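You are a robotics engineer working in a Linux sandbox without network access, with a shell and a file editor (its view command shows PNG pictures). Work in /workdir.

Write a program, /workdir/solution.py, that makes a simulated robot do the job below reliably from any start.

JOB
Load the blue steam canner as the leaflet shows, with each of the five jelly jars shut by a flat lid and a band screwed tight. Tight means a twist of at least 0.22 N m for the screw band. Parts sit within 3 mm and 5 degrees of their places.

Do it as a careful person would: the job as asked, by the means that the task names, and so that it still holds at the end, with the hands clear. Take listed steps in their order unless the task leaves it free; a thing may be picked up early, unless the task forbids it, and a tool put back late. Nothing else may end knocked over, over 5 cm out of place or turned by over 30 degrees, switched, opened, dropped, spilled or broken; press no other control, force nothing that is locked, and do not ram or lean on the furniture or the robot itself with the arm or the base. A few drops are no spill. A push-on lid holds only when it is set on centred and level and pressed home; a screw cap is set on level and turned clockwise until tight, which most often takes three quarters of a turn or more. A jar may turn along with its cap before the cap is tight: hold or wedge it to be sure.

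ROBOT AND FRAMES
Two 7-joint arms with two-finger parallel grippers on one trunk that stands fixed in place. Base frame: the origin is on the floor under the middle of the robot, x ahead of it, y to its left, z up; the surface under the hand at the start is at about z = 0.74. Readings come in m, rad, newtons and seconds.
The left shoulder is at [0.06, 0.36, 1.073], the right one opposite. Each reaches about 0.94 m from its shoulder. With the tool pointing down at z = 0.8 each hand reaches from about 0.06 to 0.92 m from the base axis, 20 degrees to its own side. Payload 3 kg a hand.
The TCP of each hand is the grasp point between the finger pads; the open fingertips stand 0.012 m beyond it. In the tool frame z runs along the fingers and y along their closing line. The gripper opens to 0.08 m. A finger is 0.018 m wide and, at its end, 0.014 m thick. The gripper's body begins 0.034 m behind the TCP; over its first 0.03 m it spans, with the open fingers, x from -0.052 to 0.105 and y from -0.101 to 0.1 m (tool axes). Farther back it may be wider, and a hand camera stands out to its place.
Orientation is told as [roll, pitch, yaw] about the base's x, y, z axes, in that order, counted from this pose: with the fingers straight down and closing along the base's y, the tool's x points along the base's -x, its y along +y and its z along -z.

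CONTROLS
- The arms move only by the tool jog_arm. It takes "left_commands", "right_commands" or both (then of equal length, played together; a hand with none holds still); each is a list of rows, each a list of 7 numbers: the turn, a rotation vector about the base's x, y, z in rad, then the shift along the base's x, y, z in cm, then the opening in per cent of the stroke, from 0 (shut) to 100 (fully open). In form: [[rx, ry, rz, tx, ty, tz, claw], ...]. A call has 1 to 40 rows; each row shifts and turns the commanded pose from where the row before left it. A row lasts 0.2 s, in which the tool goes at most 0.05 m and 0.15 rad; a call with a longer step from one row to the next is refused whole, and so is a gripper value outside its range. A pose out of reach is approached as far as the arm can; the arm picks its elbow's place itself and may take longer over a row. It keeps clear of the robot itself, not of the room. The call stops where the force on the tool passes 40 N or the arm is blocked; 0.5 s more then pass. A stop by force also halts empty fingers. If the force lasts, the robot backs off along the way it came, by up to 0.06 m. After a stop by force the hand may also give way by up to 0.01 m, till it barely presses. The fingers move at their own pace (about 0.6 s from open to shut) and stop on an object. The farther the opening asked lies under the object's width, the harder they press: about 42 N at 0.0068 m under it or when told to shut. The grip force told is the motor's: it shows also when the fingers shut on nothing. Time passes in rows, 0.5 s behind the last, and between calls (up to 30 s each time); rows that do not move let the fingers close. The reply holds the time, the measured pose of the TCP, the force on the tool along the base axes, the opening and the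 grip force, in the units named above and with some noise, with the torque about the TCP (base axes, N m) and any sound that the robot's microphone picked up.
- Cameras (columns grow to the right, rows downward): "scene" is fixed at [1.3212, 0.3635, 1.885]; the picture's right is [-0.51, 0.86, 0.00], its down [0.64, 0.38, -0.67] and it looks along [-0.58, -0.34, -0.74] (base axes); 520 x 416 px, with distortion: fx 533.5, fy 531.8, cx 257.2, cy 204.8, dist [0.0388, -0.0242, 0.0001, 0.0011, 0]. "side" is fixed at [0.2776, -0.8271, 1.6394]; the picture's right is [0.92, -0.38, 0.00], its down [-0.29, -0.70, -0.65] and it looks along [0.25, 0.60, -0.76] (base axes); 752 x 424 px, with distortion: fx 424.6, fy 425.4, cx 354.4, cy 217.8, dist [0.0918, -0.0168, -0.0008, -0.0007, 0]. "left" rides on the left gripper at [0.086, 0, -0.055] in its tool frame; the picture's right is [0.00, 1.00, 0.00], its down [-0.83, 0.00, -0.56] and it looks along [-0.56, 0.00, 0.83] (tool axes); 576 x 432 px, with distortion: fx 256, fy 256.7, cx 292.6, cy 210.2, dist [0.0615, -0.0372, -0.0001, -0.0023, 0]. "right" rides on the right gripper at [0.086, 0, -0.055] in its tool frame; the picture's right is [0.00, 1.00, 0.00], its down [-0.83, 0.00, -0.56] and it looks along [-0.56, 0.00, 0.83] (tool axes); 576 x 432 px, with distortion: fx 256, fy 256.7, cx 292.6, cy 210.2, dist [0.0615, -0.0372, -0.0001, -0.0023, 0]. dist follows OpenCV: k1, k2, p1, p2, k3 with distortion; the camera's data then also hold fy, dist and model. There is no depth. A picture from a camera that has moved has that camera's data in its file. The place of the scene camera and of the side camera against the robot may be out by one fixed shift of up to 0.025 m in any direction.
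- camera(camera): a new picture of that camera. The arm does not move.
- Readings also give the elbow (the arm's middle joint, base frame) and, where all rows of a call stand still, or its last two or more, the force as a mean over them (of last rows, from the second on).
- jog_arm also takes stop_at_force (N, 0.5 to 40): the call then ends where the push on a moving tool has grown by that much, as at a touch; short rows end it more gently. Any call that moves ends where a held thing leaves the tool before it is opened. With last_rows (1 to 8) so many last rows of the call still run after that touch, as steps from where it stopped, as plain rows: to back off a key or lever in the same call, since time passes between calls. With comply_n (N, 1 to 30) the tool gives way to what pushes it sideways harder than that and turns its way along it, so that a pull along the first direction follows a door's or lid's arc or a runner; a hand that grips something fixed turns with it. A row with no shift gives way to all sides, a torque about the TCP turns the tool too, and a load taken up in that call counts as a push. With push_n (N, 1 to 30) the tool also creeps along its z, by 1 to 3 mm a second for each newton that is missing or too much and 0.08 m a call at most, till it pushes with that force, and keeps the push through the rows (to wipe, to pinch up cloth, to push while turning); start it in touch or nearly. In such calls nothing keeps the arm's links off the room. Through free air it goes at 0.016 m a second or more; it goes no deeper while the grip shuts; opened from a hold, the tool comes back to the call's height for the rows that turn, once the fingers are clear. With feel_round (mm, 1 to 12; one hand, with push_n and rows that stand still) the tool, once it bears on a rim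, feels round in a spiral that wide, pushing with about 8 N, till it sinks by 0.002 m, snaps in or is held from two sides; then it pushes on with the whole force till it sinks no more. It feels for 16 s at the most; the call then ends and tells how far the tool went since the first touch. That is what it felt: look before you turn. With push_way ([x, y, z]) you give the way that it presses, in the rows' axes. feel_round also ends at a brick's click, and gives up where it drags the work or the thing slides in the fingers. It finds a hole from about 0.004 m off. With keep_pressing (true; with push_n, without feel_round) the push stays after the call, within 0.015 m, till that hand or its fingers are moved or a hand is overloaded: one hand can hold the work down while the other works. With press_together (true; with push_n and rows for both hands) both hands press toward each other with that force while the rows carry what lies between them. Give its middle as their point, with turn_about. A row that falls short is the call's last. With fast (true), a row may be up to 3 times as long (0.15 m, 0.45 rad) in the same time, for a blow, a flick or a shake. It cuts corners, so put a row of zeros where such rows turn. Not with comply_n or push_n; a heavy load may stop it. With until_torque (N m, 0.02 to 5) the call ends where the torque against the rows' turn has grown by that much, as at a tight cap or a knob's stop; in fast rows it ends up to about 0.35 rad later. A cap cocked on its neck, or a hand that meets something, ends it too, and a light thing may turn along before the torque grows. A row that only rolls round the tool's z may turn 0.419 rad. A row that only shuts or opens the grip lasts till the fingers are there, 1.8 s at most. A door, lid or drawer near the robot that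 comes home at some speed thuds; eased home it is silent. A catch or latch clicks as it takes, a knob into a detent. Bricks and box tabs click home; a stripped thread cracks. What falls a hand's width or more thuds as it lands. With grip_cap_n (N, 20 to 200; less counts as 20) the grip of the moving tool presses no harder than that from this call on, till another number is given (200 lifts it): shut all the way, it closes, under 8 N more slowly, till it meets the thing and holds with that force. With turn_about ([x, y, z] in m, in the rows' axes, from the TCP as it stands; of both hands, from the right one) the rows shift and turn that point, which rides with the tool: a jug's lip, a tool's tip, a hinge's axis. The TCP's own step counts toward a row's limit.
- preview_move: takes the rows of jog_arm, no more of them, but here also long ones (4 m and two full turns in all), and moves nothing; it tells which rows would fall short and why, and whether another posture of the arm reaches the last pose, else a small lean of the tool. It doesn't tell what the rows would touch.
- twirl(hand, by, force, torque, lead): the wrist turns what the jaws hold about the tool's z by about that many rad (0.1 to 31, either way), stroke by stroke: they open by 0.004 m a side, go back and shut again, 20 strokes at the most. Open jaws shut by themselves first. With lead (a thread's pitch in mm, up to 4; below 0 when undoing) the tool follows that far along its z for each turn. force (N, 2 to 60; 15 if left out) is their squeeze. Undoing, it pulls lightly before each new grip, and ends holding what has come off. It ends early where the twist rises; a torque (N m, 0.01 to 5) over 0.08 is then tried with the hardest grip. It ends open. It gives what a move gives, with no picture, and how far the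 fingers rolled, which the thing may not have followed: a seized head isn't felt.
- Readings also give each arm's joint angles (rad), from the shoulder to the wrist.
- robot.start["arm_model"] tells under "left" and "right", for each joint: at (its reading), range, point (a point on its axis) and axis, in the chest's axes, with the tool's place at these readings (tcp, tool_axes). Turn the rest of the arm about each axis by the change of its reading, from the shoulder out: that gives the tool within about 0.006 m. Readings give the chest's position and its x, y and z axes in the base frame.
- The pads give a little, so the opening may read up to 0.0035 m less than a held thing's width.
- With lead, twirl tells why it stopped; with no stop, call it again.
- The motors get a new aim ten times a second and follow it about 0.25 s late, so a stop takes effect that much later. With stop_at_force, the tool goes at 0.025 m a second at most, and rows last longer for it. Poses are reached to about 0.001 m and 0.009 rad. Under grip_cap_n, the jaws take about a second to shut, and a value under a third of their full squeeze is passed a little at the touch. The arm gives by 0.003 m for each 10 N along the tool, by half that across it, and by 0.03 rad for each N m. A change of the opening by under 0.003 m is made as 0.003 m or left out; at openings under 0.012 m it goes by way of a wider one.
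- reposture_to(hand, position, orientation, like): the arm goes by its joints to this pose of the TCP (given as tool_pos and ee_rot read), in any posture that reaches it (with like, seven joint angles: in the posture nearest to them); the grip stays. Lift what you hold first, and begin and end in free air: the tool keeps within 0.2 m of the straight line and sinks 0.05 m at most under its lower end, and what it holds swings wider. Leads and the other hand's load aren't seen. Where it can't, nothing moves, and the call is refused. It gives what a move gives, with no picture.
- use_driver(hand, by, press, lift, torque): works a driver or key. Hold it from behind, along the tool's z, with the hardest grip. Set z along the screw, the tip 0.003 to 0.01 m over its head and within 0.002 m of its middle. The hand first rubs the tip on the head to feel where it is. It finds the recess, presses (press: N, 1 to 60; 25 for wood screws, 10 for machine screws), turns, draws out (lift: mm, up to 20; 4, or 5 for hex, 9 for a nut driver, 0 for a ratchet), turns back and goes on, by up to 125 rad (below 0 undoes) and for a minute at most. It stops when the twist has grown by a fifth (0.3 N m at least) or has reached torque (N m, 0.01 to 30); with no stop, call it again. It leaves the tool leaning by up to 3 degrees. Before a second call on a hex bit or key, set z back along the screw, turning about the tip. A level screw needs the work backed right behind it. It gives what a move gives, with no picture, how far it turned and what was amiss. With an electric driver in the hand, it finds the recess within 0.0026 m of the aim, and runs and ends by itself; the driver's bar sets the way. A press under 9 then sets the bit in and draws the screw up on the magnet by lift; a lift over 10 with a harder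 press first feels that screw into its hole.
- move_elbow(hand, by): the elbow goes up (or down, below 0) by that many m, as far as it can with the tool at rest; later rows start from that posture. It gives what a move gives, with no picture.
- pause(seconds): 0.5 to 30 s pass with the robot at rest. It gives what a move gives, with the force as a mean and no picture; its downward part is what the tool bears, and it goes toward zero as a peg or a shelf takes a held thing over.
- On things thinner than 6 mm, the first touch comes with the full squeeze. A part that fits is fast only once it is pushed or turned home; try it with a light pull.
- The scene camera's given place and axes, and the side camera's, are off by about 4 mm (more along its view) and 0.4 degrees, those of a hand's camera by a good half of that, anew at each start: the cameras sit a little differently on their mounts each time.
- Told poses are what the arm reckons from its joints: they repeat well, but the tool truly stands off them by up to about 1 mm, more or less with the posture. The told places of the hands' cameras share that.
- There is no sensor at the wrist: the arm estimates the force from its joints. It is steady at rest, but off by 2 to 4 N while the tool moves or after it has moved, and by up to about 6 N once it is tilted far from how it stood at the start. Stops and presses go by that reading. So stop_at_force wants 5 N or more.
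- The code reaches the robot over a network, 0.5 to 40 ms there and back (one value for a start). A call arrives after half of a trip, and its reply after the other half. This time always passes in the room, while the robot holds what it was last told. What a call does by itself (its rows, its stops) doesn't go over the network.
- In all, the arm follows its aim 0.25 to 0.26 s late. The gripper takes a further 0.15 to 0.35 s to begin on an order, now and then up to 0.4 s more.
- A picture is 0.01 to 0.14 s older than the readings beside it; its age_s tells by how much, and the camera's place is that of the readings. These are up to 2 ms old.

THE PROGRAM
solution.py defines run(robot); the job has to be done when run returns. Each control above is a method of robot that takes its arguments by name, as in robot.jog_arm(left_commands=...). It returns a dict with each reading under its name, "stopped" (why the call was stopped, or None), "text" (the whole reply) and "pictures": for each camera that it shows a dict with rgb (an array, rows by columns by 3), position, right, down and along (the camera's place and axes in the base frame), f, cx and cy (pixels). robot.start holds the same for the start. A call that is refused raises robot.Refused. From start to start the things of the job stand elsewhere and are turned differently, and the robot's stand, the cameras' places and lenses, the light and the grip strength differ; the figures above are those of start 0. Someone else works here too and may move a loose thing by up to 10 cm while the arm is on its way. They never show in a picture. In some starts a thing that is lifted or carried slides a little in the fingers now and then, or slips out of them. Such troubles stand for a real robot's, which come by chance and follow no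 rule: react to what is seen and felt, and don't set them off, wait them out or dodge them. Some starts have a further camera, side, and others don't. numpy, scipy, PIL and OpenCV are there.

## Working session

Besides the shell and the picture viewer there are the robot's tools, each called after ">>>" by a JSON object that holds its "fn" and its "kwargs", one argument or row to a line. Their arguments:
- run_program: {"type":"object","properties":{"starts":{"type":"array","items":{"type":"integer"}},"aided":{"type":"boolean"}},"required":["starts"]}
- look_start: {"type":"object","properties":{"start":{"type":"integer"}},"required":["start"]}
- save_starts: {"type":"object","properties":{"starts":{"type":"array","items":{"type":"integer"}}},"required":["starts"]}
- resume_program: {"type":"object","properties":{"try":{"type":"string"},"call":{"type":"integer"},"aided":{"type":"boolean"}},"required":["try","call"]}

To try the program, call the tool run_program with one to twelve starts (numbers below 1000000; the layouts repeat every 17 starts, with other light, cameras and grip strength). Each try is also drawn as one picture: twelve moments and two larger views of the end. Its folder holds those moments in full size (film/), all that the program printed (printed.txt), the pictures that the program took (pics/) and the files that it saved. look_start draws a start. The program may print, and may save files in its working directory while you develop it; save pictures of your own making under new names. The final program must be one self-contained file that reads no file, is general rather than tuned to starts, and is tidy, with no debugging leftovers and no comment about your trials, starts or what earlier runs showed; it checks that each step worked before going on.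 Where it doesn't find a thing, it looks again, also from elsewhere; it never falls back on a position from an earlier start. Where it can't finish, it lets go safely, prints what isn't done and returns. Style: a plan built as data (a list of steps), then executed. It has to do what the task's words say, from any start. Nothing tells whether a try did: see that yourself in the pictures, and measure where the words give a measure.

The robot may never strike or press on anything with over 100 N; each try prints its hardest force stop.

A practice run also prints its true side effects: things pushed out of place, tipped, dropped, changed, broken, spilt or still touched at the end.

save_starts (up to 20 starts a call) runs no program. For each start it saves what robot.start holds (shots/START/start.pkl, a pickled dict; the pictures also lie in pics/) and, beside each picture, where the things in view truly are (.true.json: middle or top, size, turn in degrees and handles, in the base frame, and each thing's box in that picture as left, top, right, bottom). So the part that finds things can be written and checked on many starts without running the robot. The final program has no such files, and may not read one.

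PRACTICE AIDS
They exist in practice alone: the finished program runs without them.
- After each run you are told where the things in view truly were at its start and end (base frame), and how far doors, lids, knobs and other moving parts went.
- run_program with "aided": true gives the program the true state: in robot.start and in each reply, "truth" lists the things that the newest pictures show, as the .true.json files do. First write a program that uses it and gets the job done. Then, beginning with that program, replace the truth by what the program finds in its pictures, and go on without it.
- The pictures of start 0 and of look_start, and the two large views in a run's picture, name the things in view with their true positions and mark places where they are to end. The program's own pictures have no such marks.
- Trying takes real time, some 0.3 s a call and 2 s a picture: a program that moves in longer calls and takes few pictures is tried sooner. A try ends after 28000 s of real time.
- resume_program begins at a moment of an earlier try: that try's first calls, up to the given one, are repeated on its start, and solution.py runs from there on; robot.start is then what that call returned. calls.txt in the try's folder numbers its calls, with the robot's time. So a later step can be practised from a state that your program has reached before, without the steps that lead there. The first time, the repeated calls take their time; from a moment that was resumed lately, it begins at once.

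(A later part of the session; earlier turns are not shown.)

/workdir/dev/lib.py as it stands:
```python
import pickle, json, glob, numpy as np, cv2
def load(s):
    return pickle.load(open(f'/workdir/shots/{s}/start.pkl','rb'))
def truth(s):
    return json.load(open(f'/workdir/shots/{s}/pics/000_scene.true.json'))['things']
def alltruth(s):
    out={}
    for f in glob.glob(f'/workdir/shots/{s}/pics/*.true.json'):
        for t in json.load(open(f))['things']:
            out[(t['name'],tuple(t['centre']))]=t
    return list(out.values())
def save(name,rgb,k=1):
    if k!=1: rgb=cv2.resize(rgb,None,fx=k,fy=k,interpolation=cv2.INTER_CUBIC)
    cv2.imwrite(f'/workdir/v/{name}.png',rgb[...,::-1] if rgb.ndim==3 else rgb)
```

```bash
cd /workdir/dev; python3 -c "
from lib import *
for k,ss in enumerate([range(0,6),range(6,12),range(12,17)]):
    ims=[load(s)['pictures']['scene']['rgb'] for s in ss]
    ims=[cv2.resize(i,(650,520),interpolation=cv2.INTER_CUBIC) for i in ims]
    while len(ims)<6: ims.append(ims[0]*0)
    save(f'scene{k}',np.vstack([np.hstack(ims[:3]),np.hstack(ims[3:])]))
save('side0',load(0)['pictures']['side']['rgb'][60:424,260:620],4)
save('right0',load(0)['pictures']['right']['rgb'],3)
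for s in range(17):
    d=load(s)
    print(s,[(c,p['rgb'].shape,p['f'],p['position'].round(2)) for c,p in d['pictures'].items()])
"
```

```text
0 [('scene', (416, 520, 3), 533.5, array([1.32, 0.36, 1.88])), ('right', (432, 576, 3), 256.0, array([ 0.39, -0.31,  1.07])), ('left', (432, 576, 3), 256.0, array([0.4 , 0.19, 1.11])), ('side', (424, 752, 3), 424.6, array([ 0.28, -0.83,  1.64]))]
1 [('scene', (416, 520, 3), 439.7, array([ 0.44, -0.99,  1.44])), ('right', (432, 576, 3), 256.0, array([ 0.47, -0.16,  1.1 ])), ('left', (432, 576, 3), 256.0, array([0.49, 0.3 , 1.1 ])), ('side', (424, 752, 3), 567.6, array([-0.25, -1.42,  1.81]))]
2 [('scene', (416, 520, 3), 415.4, array([1.2 , 0.52, 1.49])), ('right', (432, 576, 3), 256.0, array([ 0.51, -0.25,  1.05])), ('left', (432, 576, 3), 256.0, array([0.42, 0.27, 1.12])), ('side', (424, 752, 3), 445.1, array([ 0.38, -0.84,  1.41]))]
3 [('scene', (416, 520, 3), 443.9, array([ 0.2 , -0.68,  1.53])), ('right', (432, 576, 3), 256.0, array([ 0.5 , -0.19,  1.12])), ('left', (432, 576, 3), 256.0, array([0.43, 0.33, 1.11])), ('side', (424, 752, 3), 407.4, array([ 1.18, -0.34,  1.65]))]
4 [('scene', (416, 520, 3), 502.5, array([0.85, 0.76, 1.51])), ('right', (432, 576, 3), 256.0, array([ 0.56, -0.15,  1.08])), ('left', (432, 576, 3), 256.0, array([0.33, 0.31, 1.05])), ('side', (424, 752, 3), 439.2, array([0.33, 0.38, 1.81]))]
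5 [('scene', (416, 520, 3), 396.5, array([0.47, 0.51, 1.67])), ('right', (432, 576, 3), 256.0, array([ 0.44, -0.19,  1.04])), ('left', (432, 576, 3), 256.0, array([0.4 , 0.29, 1.05])), ('side', (424, 752, 3), 567.6, array([-0.16, -1.62,  2.22]))]
6 [('scene', (416, 520, 3), 563.2, array([ 0.21, -1.08,  1.66])), ('right', (432, 576, 3), 256.0, array([ 0.45, -0.32,  1.05])), ('left', (432, 576, 3), 256.0, array([0.56, 0.26, 1.13])), ('side', (424, 752, 3), 379.9, array([ 0.96, -0.87,  1.41]))]
7 [('scene', (416, 520, 3), 422.0, array([ 0.49, -0.79,  1.45])), ('right', (432, 576, 3), 256.0, array([ 0.54, -0.11,  1.04])), ('left', (432, 576, 3), 256.0, array([0.47, 0.27, 1.11])), ('side', (424, 752, 3), 567.6, array([-0.12, -1.24,  1.86]))]
8 [('scene', (416, 520, 3), 419.9, array([1.19, 0.12, 1.67])), ('right', (432, 576, 3), 256.0, array([ 0.48, -0.19,  1.04])), ('left', (432, 576, 3), 256.0, array([0.49, 0.27, 1.13])), ('side', (424, 752, 3), 399.0, array([ 0.24, -0.73,  1.52]))]
9 [('scene', (416, 520, 3), 425.7, array([0.98, 0.49, 1.72])), ('right', (432, 576, 3), 256.0, array([ 0.47, -0.16,  1.13])), ('left', (432, 576, 3), 256.0, array([0.44, 0.43, 1.08])), ('side', (424, 752, 3), 567.6, array([-0.06,  1.25,  1.96]))]
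10 [('scene', (416, 520, 3), 445.0, array([ 0.13, -0.75,  1.59])), ('right', (432, 576, 3), 256.0, array([ 0.42, -0.18,  1.06])), ('left', (432, 576, 3), 256.0, array([0.44, 0.3 , 1.04])), ('side', (424, 752, 3), 554.6, array([ 1.25, -0.15,  1.65]))]
11 [('scene', (416, 520, 3), 394.7, array([ 0.17, -0.54,  1.54])), ('right', (432, 576, 3), 256.0, array([ 0.32, -0.06,  1.14])), ('left', (432, 576, 3), 256.0, array([0.31, 0.34, 1.04])), ('side', (424, 752, 3), 433.9, array([0.98, 0.73, 1.54]))]
12 [('scene', (416, 520, 3), 443.7, array([ 0.45, -0.86,  1.68])), ('right', (432, 576, 3), 256.0, array([ 0.48, -0.24,  1.14])), ('left', (432, 576, 3), 256.0, array([0.43, 0.19, 1.04])), ('side', (424, 752, 3), 567.6, array([ 0.24, -1.54,  2.01]))]
13 [('scene', (416, 520, 3), 446.6, array([ 0.04, -0.75,  1.59])), ('right', (432, 576, 3), 256.0, array([ 0.37, -0.25,  1.04])), ('left', (432, 576, 3), 256.0, array([0.53, 0.31, 1.09])), ('side', (424, 752, 3), 350.3, array([ 0.94, -0.78,  1.57]))]
14 [('scene', (416, 520, 3), 431.0, array([ 0.4 , -0.87,  1.51])), ('right', (432, 576, 3), 256.0, array([ 0.45, -0.14,  1.06])), ('left', (432, 576, 3), 256.0, array([0.5 , 0.29, 1.06])), ('side', (424, 752, 3), 411.4, array([ 1.31, -0.62,  1.51]))]
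15 [('scene', (416, 520, 3), 434.2, array([0.48, 0.65, 1.67])), ('right', (432, 576, 3), 256.0, array([ 0.43, -0.1 ,  1.13])), ('left', (432, 576, 3), 256.0, array([0.36, 0.27, 1.14])), ('side', (424, 752, 3), 340.4, array([ 1.02, -0.5 ,  1.65]))]
16 [('scene', (416, 520, 3), 392.4, array([1.17, 0.06, 1.67])), ('right', (432, 576, 3), 256.0, array([ 0.56, -0.27,  1.08])), ('left', (432, 576, 3), 256.0, array([0.54, 0.3 , 1.11])), ('side', (424, 752, 3), 567.6, array([0.09, 0.65, 2.03]))]
```

View /workdir/v/side0.png

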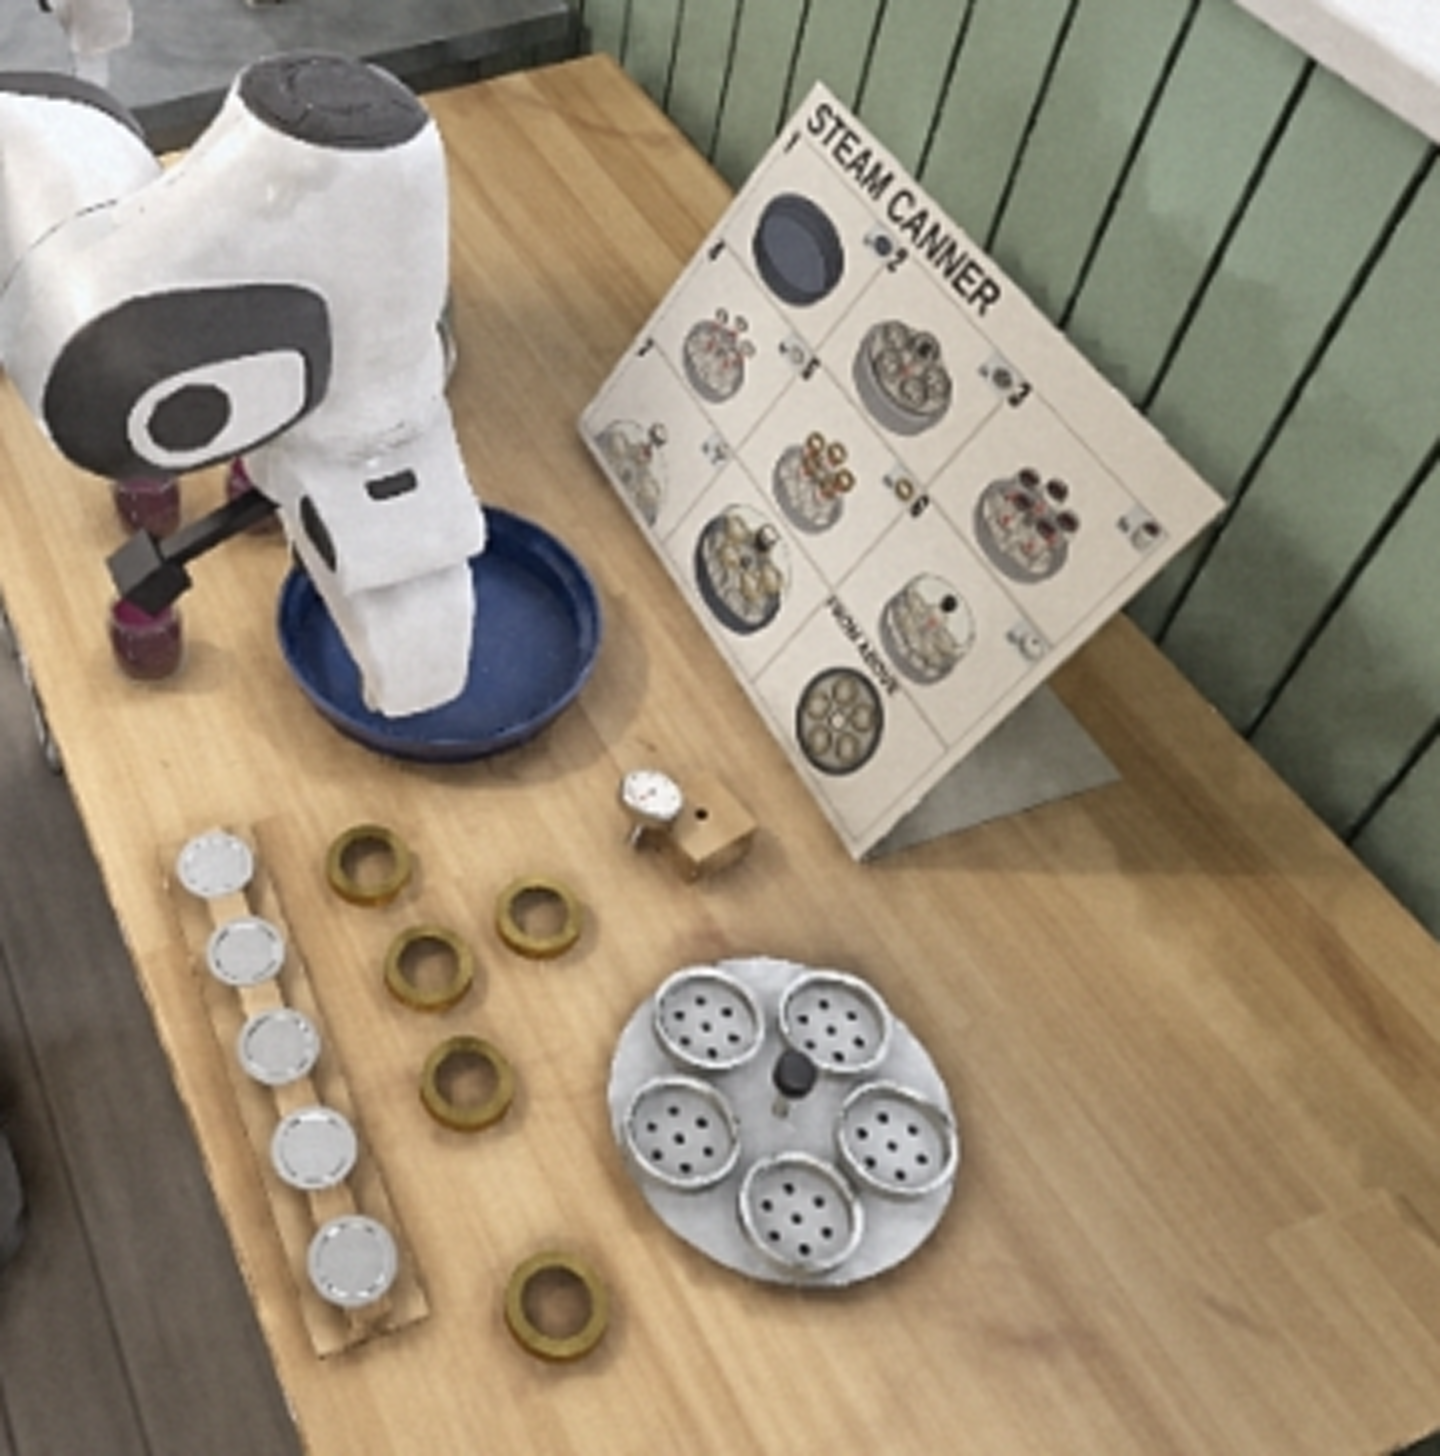

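View /workdir/v/right0.png

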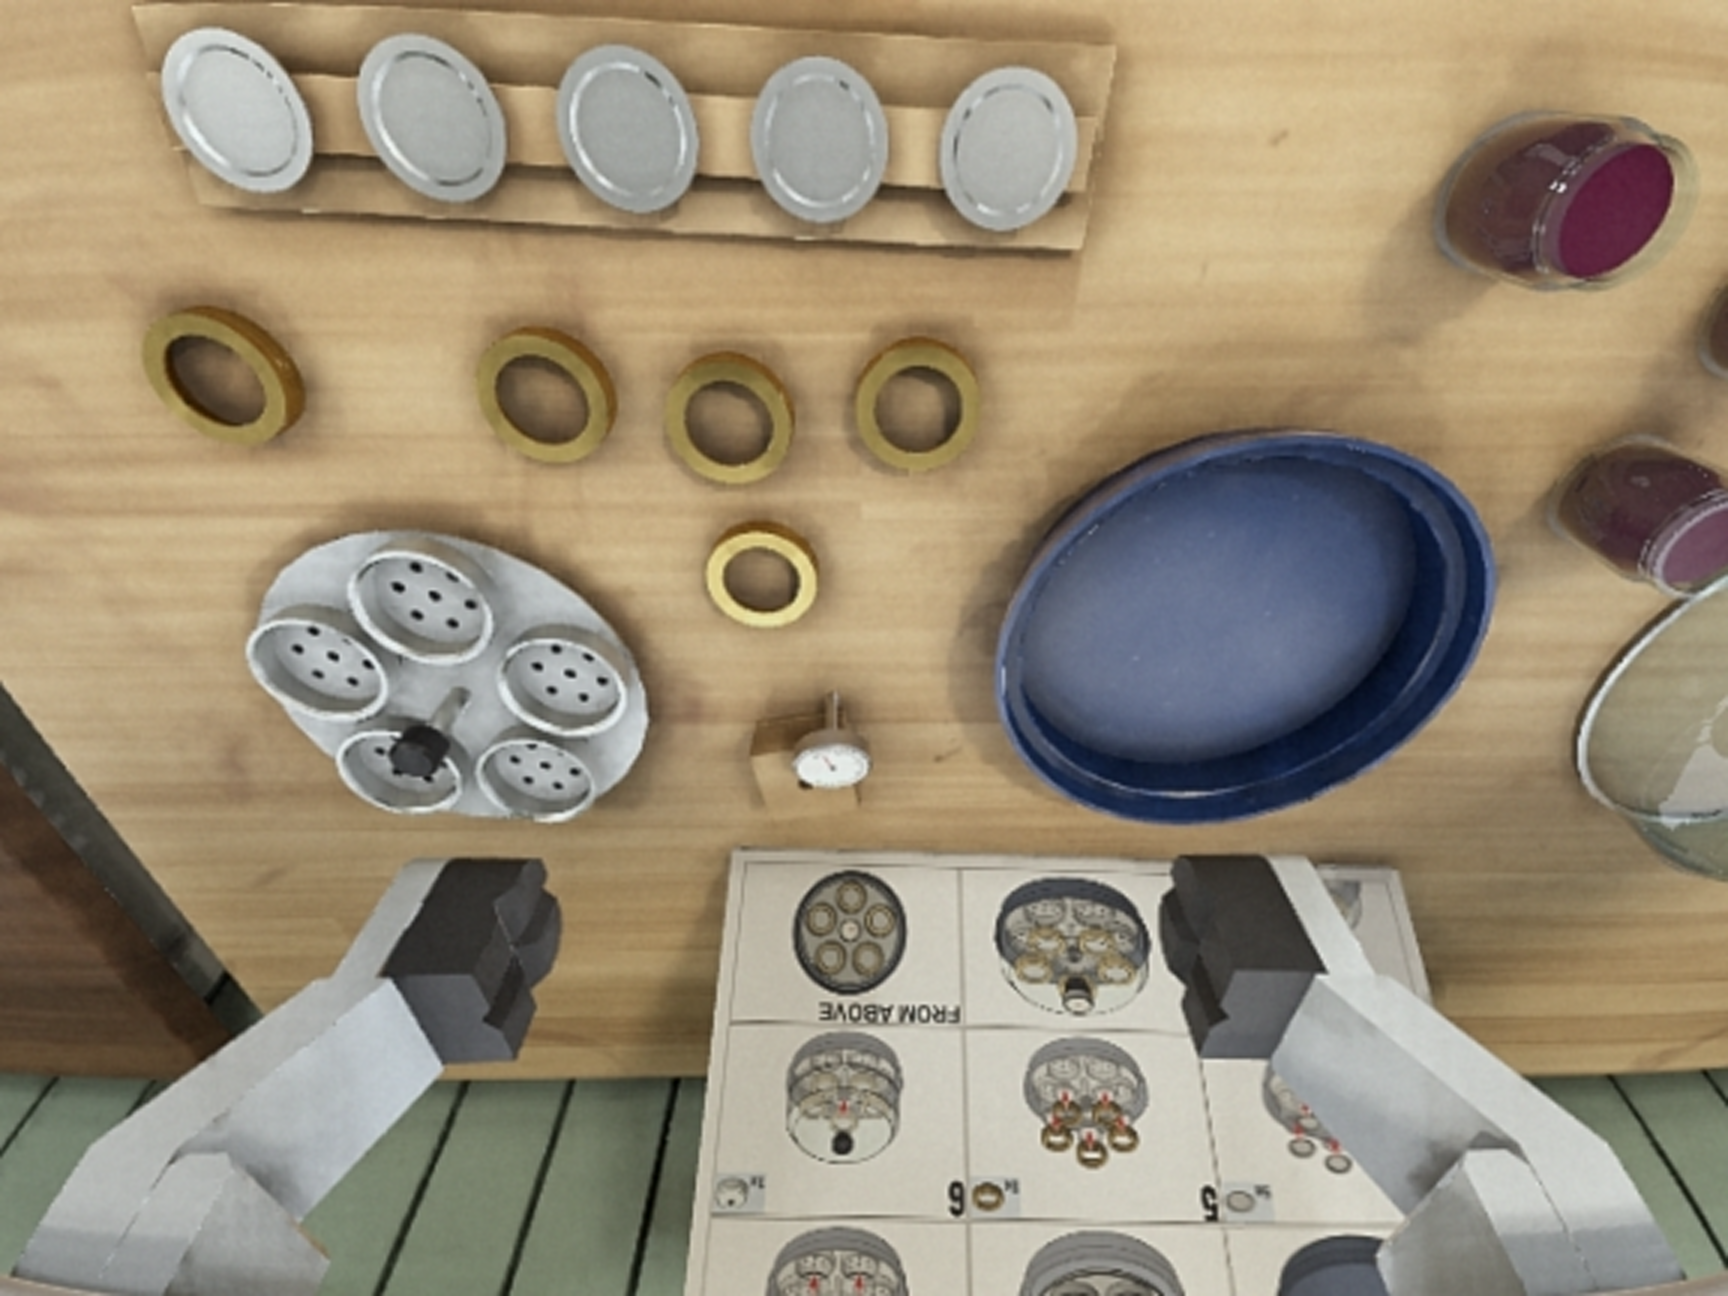

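View /workdir/v/scene0.png

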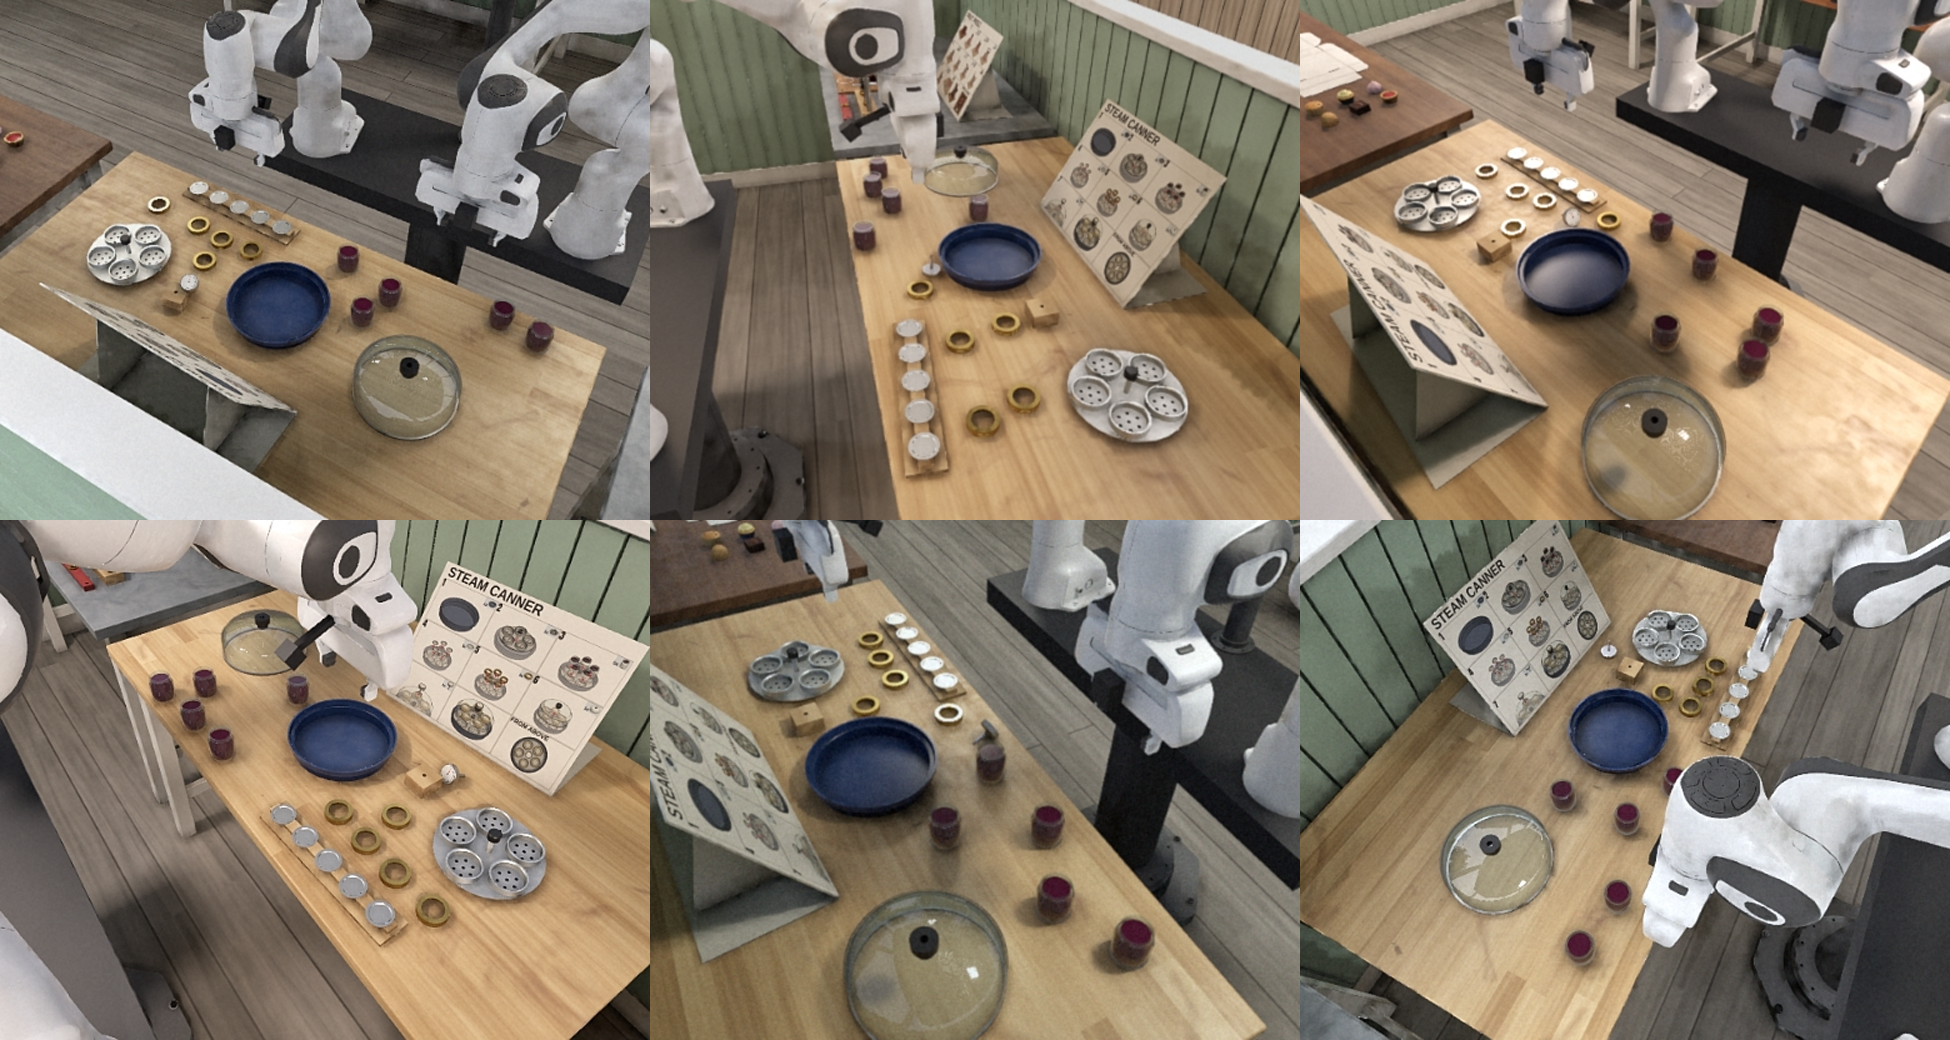

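```bash
cd /workdir; cat > dev/base.py <<'E'
import numpy as np, cv2, pickle, time
from scipy.spatial.transform import Rotation as Rot
R0=np.diag([-1.,1,-1])
def rpy(r,p,y): return Rot.from_euler('xyz',[r,p,y]).as_matrix()@R0
def to_rpy(R): return Rot.from_matrix(R@R0).as_euler('xyz')
class B:
    def __init__(s,robot):
        s.r=robot; s.last=robot.start; s.claw={h:min(100,s.last[h+'_width']/0.08*100) for h in('left','right')}; s.n=0; s.log=[]
    def pos(s,h): return np.array(s.last[h+'_tool_pos'])
    def R(s,h): return rpy(*s.last[h+'_ee_rot'])
    def call(s,name,**k):
        t=time.time(); r=getattr(s.r,name)(**k)
        if 'left_tool_pos' in r: s.last=r
        return r
    def jog(s,h,rows,**k):
        r=s.call('jog_arm',**{h+'_commands':[[float(x) for x in w] for w in rows]},**k)
        return r
    def rows(s,h,p=None,R=None,step=0.045,rstep=0.14,claw=None):
        if claw is not None: s.claw[h]=claw
        d=np.zeros(3) if p is None else np.array(p)-s.pos(h)
        w=np.zeros(3) if R is None else Rot.from_matrix(R@s.R(h).T).as_rotvec()
        n=max(1,int(np.ceil(max(np.linalg.norm(d)/step,np.linalg.norm(w)/rstep))))
        return [[*(w/n),*(d/n*100),s.claw[h]]]*n
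    def go(s,h,p=None,R=None,step=0.045,rstep=0.14,claw=None,**k):
        r=s.jog(h,s.rows(h,p,R,step,rstep,claw),**k)
        s.show(h,'go')
        return r
    def show(s,h,tag=''):
        l=s.last
        print(tag,h,'t',l['clock'],'p',l[h+'_tool_pos'],'rot',l[h+'_ee_rot'],'F',l[h+'_contact_force'],'T',l[h+'_torque'],'w',l[h+'_width'],'g',l[h+'_grip_force'],'q',l[h+'_joint angles'],'STOP' if l['stopped'] else '',l['stopped'] or '')
    def pic(s,c,tag=''):
        r=s.call('camera',camera=c); p=r['pictures'][c]
        pickle.dump({'pic':p,'truth':r.get('truth'),'state':{k:v for k,v in s.last.items() if k not in('pictures',)}},open(f'p{s.n:03d}_{c}_{tag}.pkl','wb')); s.n+=1
        return p
def thing(T,name):
    if isinstance(T,dict): T=T['things']
    return [t for t in T if t['name']==name]
def cam_at(target,dist,R):
    along=R@np.array([-0.56,0,0.83]); cam=np.array(target)-dist*along
    return cam-R@np.array([0.086,0,-0.055])
E
cat dev/base.py > solution.py; cat >> solution.py <<'E'
def run(robot):
    b=B(robot)
    print(robot.start['truth'])
    T=robot.start['truth']
    r=b.go('right',[0.55,-0.2,1.05],rpy(0,-0.2,0)); print(r.keys(), r['pictures'].keys()); print(r['text'])
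    r=b.call('camera',camera='right'); print(r.keys()); print(r['text'])
    b.go('right',[0.6,-0.2,1.1],rpy(0,-0.1,0)); b.pic('right','leaf')
    b.go('right',[0.65,-0.2,1.0],rpy(0,-0.9,0)); b.pic('right','leaf')
    b.go('right',[0.68,-0.12,1.0],rpy(0,-0.9,0)); b.pic('right','leaf')
    b.go('right',[0.68,-0.2,0.9],rpy(0,-0.9,0)); b.pic('right','leaf')
    b.go('right',[0.66,-0.33,0.9],rpy(0,0,0)); b.pic('right','th')
    b.go('right',[0.66,-0.33,0.83],rpy(0,0,0)); b.pic('right','th')
    b.go('right',[0.646,-0.52,0.87],rpy(0,0,0)); b.pic('right','rack')
    b.go('right',[0.502,-0.366,0.8],rpy(0,0,0)); b.pic('right','band')
    b.go('right',[0.401,-0.385,0.8],rpy(0,0,0)); b.pic('right','lid')
    b.go('right',[0.45,-0.385,0.95],rpy(0,0,0))
    b.go('left',[0.65,0.179,0.87],rpy(0,0,0)); b.pic('left','dome')
    b.go('left',[0.399,0.278,0.87],rpy(0,0,0))
    b.go('left',[0.399,0.278,0.83],rpy(0,0,0)); b.pic('left','jar')
    b.go('left',[0.399,0.278,0.95],rpy(0,0,0))
    b.go('right',[0.6,-0.138,0.87],rpy(0,0,0)); b.pic('right','pan')
E
```

```text
(no output)
```

>>> {"fn": "run_program", "kwargs": {
  "starts": [0],
  "aided": true
}}

```text
start 0: the program ran to its end; ended at 28 s after 29 calls; force stops 0; side effects: none; picture: runs/002_start0/film.png
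truly, at the start (base frame, m): canner pan middle [0.609, -0.138, 0.759], turned -89.0 degrees; jar rack middle [0.646, -0.52, 0.771], turned -168.0 degrees; small jelly jar middle [0.412, 0.363, 0.769], turned -88.0 degrees; flat sealing lid middle [0.407, -0.259, 0.76], turned -92.0 degrees; small jelly jar middle [0.399, 0.278, 0.769], turned -5.0 degrees; flat sealing lid middle [0.404, -0.322, 0.76], turned -92.0 degrees; small jelly jar middle [0.462, 0.051, 0.769], turned -67.0 degrees; flat sealing lid middle [0.401, -0.385, 0.76], turned -92.0 degrees; small jelly jar middle [0.422, -0.073, 0.769], turned -3.0 degrees; flat sealing lid middle [0.399, -0.448, 0.76], turned -92.0 degrees; small jelly jar middle [0.538, 0.025, 0.769], turned -93.0 degrees; flat sealing lid middle [0.396, -0.511, 0.76], turned -92.0 degrees; glass canner dome middle [0.65, 0.179, 0.787], turned 5.0 degrees; dial thermometer middle [0.662, -0.328, 0.763], turned 0.0 degrees; screw band middle [0.496, -0.287, 0.746], turned -86.0 degrees; screw band middle [0.502, -0.366, 0.746], turned -88.0 degrees
truly, at the end (base frame, m): canner pan middle [0.609, -0.138, 0.759], turned -89.0 degrees; jar rack middle [0.646, -0.52, 0.771], turned -168.0 degrees; small jelly jar middle [0.412, 0.363, 0.769], turned -88.0 degrees; flat sealing lid middle [0.407, -0.259, 0.76], turned -92.0 degrees; small jelly jar middle [0.399, 0.278, 0.769], turned -5.0 degrees; flat sealing lid middle [0.404, -0.322, 0.76], turned -92.0 degrees; small jelly jar middle [0.462, 0.051, 0.769], turned -67.0 degrees; flat sealing lid middle [0.401, -0.385, 0.76], turned -92.0 degrees; small jelly jar middle [0.422, -0.073, 0.769], turned -3.0 degrees; flat sealing lid middle [0.399, -0.448, 0.76], turned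 -92.0 degrees; small jelly jar middle [0.538, 0.025, 0.769], turned -93.0 degrees; flat sealing lid middle [0.396, -0.511, 0.76], turned -92.0 degrees; glass canner dome middle [0.65, 0.179, 0.787], turned 5.0 degrees; dial thermometer middle [0.662, -0.328, 0.763], turned 0.0 degrees; screw band middle [0.496, -0.287, 0.746], turned -86.0 degrees; screw band middle [0.502, -0.366, 0.746], turned -88.0 degrees
ght t 6.1 p [0.6506, -0.2005, 0.9994] rot [0.005, -0.896, -0.007] F [-0.4, -1.4, 0.9] T [0.43, 0.12, 0.16] w 0.0799 g 0.1 q [-0.394, 0.188, 0.602, 2.192, -2.014, 0.246, 2.073]  
go right t 7.1 p [0.679, -0.1203, 1.0008] rot [-0.009, -0.899, 0.002] F [0.1, -1.8, -0.2] T [0.44, -0.09, 0.27] w 0.0799 g 0.1 q [-0.257, 0.328, 0.635, 2.058, -1.808, 0.414, 1.894]  
go right t 9.0 p [0.681, -0.1989, 0.8991] rot [0.004, -0.904, 0.0] F [-0.6, -1.0, 1.6] T [0.24, 0.11, 0.27] w 0.0799 g 0.1 q [-0.656, 0.641, 0.92, 2.112, -2.306, 0.567, 2.07]  
go right t 11.8 p [0.6598, -0.3305, 0.9008] rot [0.002, 0.0, 0.004] F [1.2, 0.0, -0.2] T [-0.1, 0.03, 0.13] w 0.0799 g 0.1 q [-0.939, 0.726, 1.084, 1.976, -0.801, 0.949, 0.552]  
go right t 12.7 p [0.6602, -0.3285, 0.8294] rot [0.002, 0.0, -0.005] F [0.4, -0.6, 1.4] T [0.0, 0.15, 0.15] w 0.0799 g 0.0 q [-0.841, 0.834, 0.948, 1.958, -0.918, 0.857, 0.621]  
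go right t 14.3 p [0.6459, -0.521, 0.8703] rot [0.003, 0.0, 0.002] F [0.5, -0.3, -0.1] T [-0.02, 0.26, 0.08] w 0.0799 g 0.1 q [-1.185, 0.768, 0.998, 1.946, -0.829, 0.909, 0.244]  
go right t 15.9 p [0.5012, -0.3663, 0.7995] rot [-0.001, -0.002, -0.002] F [2.4, -0.8, 1.4] T [0.1, 0.31, 0.08] w 0.0799 g 0.0 q [-1.152, 0.585, 0.981, 2.489, -1.056, 0.557, 0.724]  
go right t 17.2 p [0.4016, -0.3847, 0.7997] rot [0.002, 0.0, -0.002] F [1.2, -1.3, 0.3] T [0.1, 0.26, 0.15] w 0.0799 g 0.1 q [-1.4, 0.375, 1.061, 2.784, -1.108, 0.363, 0.714]  
go right t 18.7 p [0.45, -0.3852, 0.9504] rot [-0.002, 0.002, 0.002] F [-0.6, -1.7, -1.2] T [0.01, 0.13, 0.07] w 0.0799 g 0.1 q [-2.105, 0.609, 1.984, 2.672, -0.738, 0.895, 0.476]  
go left t 20.4 p [0.6501, 0.1793, 0.8701] rot [0.0, 0.004, -0.002] F [0.4, 0.0, 1.8] T [0.07, 0.02, -0.07] w 0.0799 g 0.0 q [0.211, 0.478, 0.091, 1.958, -0.063, 0.71, 0.337]  
go left t 22.2 p [0.3991, 0.2787, 0.8699] rot [-0.002, -0.003, 0.0] F [0.3, 0.0, 1.4] T [-0.03, 0.04, -0.05] w 0.0799 g 0.0 q [0.157, -0.154, 0.087, 2.892, 0.037, 0.398, 0.209]  
go left t 23.0 p [0.3987, 0.2776, 0.8303] rot [0.0, 0.0, 0.0] F [0.0, -1.4, 1.1] T [0.09, -0.14, 0.09] w 0.0799 g 0.0 q [0.145, 0.009, 0.093, 2.88, -0.003, 0.253, 0.241]  
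go left t 24.9 p [0.3994, 0.2783, 0.9498] rot [0.0, 0.0, 0.0] F [2.3, -0.6, 1.3] T [-0.13, 0.1, -0.08] w 0.0799 g 0.0 q [0.159, -0.412, 0.086, 2.847, 0.052, 0.707, 0.197]  
go right t 27.6 p [0.5998, -0.1396, 0.8695] rot [-0.002, 0.002, 0.002] F [1.8, -0.4, 0.6] T [0.05, 0.28, 0.03] w 0.0799 g 0.0 q [-0.511, 0.644, 0.934, 2.054, -0.728, 0.815, 0.862]
```

```bash
cd /workdir; ls runs/002_start0 runs/002_start0/*/ | head -100; cut -c1-400 runs/002_start0/printed.txt | head -50; cat runs/002_start0/calls.txt | head -5
```

```text
runs/002_start0:
calls.txt
film
film.png
p000_right_leaf.pkl
p001_right_leaf.pkl
p002_right_leaf.pkl
p003_right_leaf.pkl
p004_right_th.pkl
p005_right_th.pkl
p006_right_rack.pkl
p007_right_band.pkl
p008_right_lid.pkl
p009_left_dome.pkl
p010_left_jar.pkl
p011_right_pan.pkl
pics
printed.txt
solution.py

runs/002_start0/film/:
00_0s.png
01_0s.png
02_6s.png
03_6s.png
04_12s.png
05_12s.png
06_17s.png
07_17s.png
08_23s.png
09_23s.png
10_28s.png
11_28s.png

runs/002_start0/pics/:
000_left.json
000_left.png
000_right.json
000_right.png
000_scene.json
000_scene.png
000_side.json
000_side.png
002_right.json
002_right.png
004_right.json
004_right.png
007_right.json
007_right.png
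009_right.json
009_right.png
011_right.json
011_right.png
014_right.json
014_right.png
016_right.json
016_right.png
018_right.json
018_right.png
020_right.json
020_right.png
023_right.json
023_right.png
026_left.json
026_left.png
030_left.json
030_left.png
033_right.json
033_right.png
[{'name': 'canner pan', 'centre': [0.609, -0.138, 0.759], 'size': [0.22, 0.22, 0.038], 'yaw': -89.0, 'tilt': 0, 'foot_top_z': [0.74, 0.778]}, {'name': 'jar rack', 'centre': [0.646, -0.52, 0.771], 'size': [0.188, 0.188, 0.062], 'yaw': -168.0, 'tilt': 0, 'foot_top_z': [0.74, 0.802]}, {'name': 'small jelly jar', 'centre': [0.412, 0.363, 0.769], 'size': [0.052, 0.052, 0.058], 'yaw': -88.0, 'tilt': 0, 
go right t 1.9 p [0.5492, -0.2011, 1.0497] rot [0.0, -0.201, 0.001] F [1.1, -0.9, -0.7] T [0.17, 0.15, 0.02] w 0.0799 g 0.1 q [0.101, -0.164, 0.223, 2.367, -0.04, 0.745, 0.351]  
dict_keys(['stopped', 'text', 'clock', 'left_tool_pos', 'left_ee_rot', 'left_contact_force', 'left_torque', 'left_width', 'left_grip_force', 'left_joint angles', 'left_elbow', 'right_tool_pos', 'right_ee_rot', 'right_contact_force', 'right_torque', 'right_width', 'right_grip_force', 'right_joint angles', 'right_elbow', "right joints allow a turn about the tool's z of", 'chest position', 'chest axe
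clock: 1.9
left_tool_pos: [0.4838, 0.1892, 1.0542]
left_ee_rot: [0.0, 0.0, 0.0]
left_contact_force: [-0.4, -0.5, 1.3]
left_torque: [-0.12, -0.04, -0.08]
left_width: 0.0799
left_grip_force: 0.1
left_joint angles: [0.246, -0.253, 0.133, 2.393, 0.04, 1.0, 0.353]
left_elbow: [0.0569, 0.349, 1.399]
right_tool_pos: [0.5492, -0.2011, 1.0497]
right_ee_rot: [0.0, -0.201, 0.001]
right_contact_force: [1.1, -0.9, -0.7]
right_torque: [0.17, 0.15, 0.02]
right_width: 0.0799
right_grip_force: 0.1
right_joint angles: [0.101, -0.164, 0.223, 2.367, -0.04, 0.745, 0.351]
right_elbow: [0.086, -0.3389, 1.3982]
right joints allow a turn about the tool's z of: [1.745, -4.014]
chest position: [-0.0002, 0.0002, 1.0731]
chest axes: [[1.0, 0.0, 0.0], [0.0, 1.0, 0.0], [0.0, 0.0, 1.0]]
dict_keys(['stopped', 'text', 'taken', 'truth', 'pictures'])
taken
go right t 3.7 p [0.6003, -0.1991, 1.1008] rot [0.001, -0.101, 0.003] F [0.1, -0.7, -1.4] T [0.03, 0.15, 0.12] w 0.0799 g 0.0 q [0.089, -0.026, 0.206, 2.046, -0.026, 1.025, 0.305]  
go right t 6.1 p [0.6506, -0.2005, 0.9994] rot [0.005, -0.896, -0.007] F [-0.4, -1.4, 0.9] T [0.43, 0.12, 0.16] w 0.0799 g 0.1 q [-0.394, 0.188, 0.602, 2.192, -2.014, 0.246, 2.073]  
go right t 7.1 p [0.679, -0.1203, 1.0008] rot [-0.009, -0.899, 0.002] F [0.1, -1.8, -0.2] T [0.44, -0.09, 0.27] w 0.0799 g 0.1 q [-0.257, 0.328, 0.635, 2.058, -1.808, 0.414, 1.894]  
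go right t 9.0 p [0.681, -0.1989, 0.8991] rot [0.004, -0.904, 0.0] F [-0.6, -1.0, 1.6] T [0.24, 0.11, 0.27] w 0.0799 g 0.1 q [-0.656, 0.641, 0.92, 2.112, -2.306, 0.567, 2.07]  
go right t 11.8 p [0.6598, -0.3305, 0.9008] rot [0.002, 0.0, 0.004] F [1.2, 0.0, -0.2] T [-0.1, 0.03, 0.13] w 0.0799 g 0.1 q [-0.939, 0.726, 1.084, 1.976, -0.801, 0.949, 0.552]  
go right t 12.7 p [0.6602, -0.3285, 0.8294] rot [0.002, 0.0, -0.005] F [0.4, -0.6, 1.4] T [0.0, 0.15, 0.15] w 0.0799 g 0.0 q [-0.841, 0.834, 0.948, 1.958, -0.918, 0.857, 0.621]  
go right t 14.3 p [0.6459, -0.521, 0.8703] rot [0.003, 0.0, 0.002] F [0.5, -0.3, -0.1] T [-0.02, 0.26, 0.08] w 0.0799 g 0.1 q [-1.185, 0.768, 0.998, 1.946, -0.829, 0.909, 0.244]  
go right t 15.9 p [0.5012, -0.3663, 0.7995] rot [-0.001, -0.002, -0.002] F [2.4, -0.8, 1.4] T [0.1, 0.31, 0.08] w 0.0799 g 0.0 q [-1.152, 0.585, 0.981, 2.489, -1.056, 0.557, 0.724]  
go right t 17.2 p [0.4016, -0.3847, 0.7997] rot [0.002, 0.0, -0.002] F [1.2, -1.3, 0.3] T [0.1, 0.26, 0.15] w 0.0799 g 0.1 q [-1.4, 0.375, 1.061, 2.784, -1.108, 0.363, 0.714]  
go right t 18.7 p [0.45, -0.3852, 0.9504] rot [-0.002, 0.002, 0.002] F [-0.6, -1.7, -1.2] T [0.01, 0.13, 0.07] w 0.0799 g 0.1 q [-2.105, 0.609, 1.984, 2.672, -0.738, 0.895, 0.476]  
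go left t 20.4 p [0.6501, 0.1793, 0.8701] rot [0.0, 0.004, -0.002] F [0.4, 0.0, 1.8] T [0.07, 0.02, -0.07] w 0.0799 g 0.0 q [0.211, 0.478, 0.091, 1.958, -0.063, 0.71, 0.337]  
go left t 22.2 p [0.3991, 0.2787, 0.8699] rot [-0.002, -0.003, 0.0] F [0.3, 0.0, 1.4] T [-0.03, 0.04, -0.05] w 0.0799 g 0.0 q [0.157, -0.154, 0.087, 2.892, 0.037, 0.398, 0.209]  
go left t 23.0 p [0.3987, 0.2776, 0.8303] rot [0.0, 0.0, 0.0] F [0.0, -1.4, 1.1] T [0.09, -0.14, 0.09] w 0.0799 g 0.0 q [0.145, 0.009, 0.093, 2.88, -0.003, 0.253, 0.241]  
go left t 24.9 p [0.3994, 0.2783, 0.9498] rot [0.0, 0.0, 0.0] F [2.3, -0.6, 1.3] T [-0.13, 0.1, -0.08] w 0.0799 g 0.0 q [0.159, -0.412, 0.086, 2.847, 0.052, 0.707, 0.197]  
go right t 27.6 p [0.5998, -0.1396, 0.8695] rot [-0.002, 0.002, 0.002] F [1.8, -0.4, 0.6] T [0.05, 0.28, 0.03] w 0.0799 g 0.0 q [-0.511, 0.644, 0.934, 2.054, -0.728, 0.815, 0.862]  
1 1.9 s jog_arm
2 2.0 s camera
3 3.7 s jog_arm
4 3.7 s camera
5 6.1 s jog_arm
```

```bash
cd /workdir; cat >> dev/lib.py <<'E'
def pk(run,pat):
    return [pickle.load(open(f,'rb')) for f in sorted(glob.glob(f'/workdir/runs/{run}*/{pat}'))]
def grid(ims,n):
    ims=list(ims)
    while len(ims)%n: ims.append(ims[0]*0)
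    return np.vstack([np.hstack(ims[i:i+n]) for i in range(0,len(ims),n)])
E
cd dev; python3 -c "
from lib import *
P=[d['pic']['rgb'] for d in pk('002','p*.pkl')]
save('a',grid([p[::-1,::-1] for p in P[:4]],2),1.6)
save('b',grid(P[4:8],2),1.5)
save('c',grid(P[8:12],2),1.5)
"
```

```text
(no output)
```

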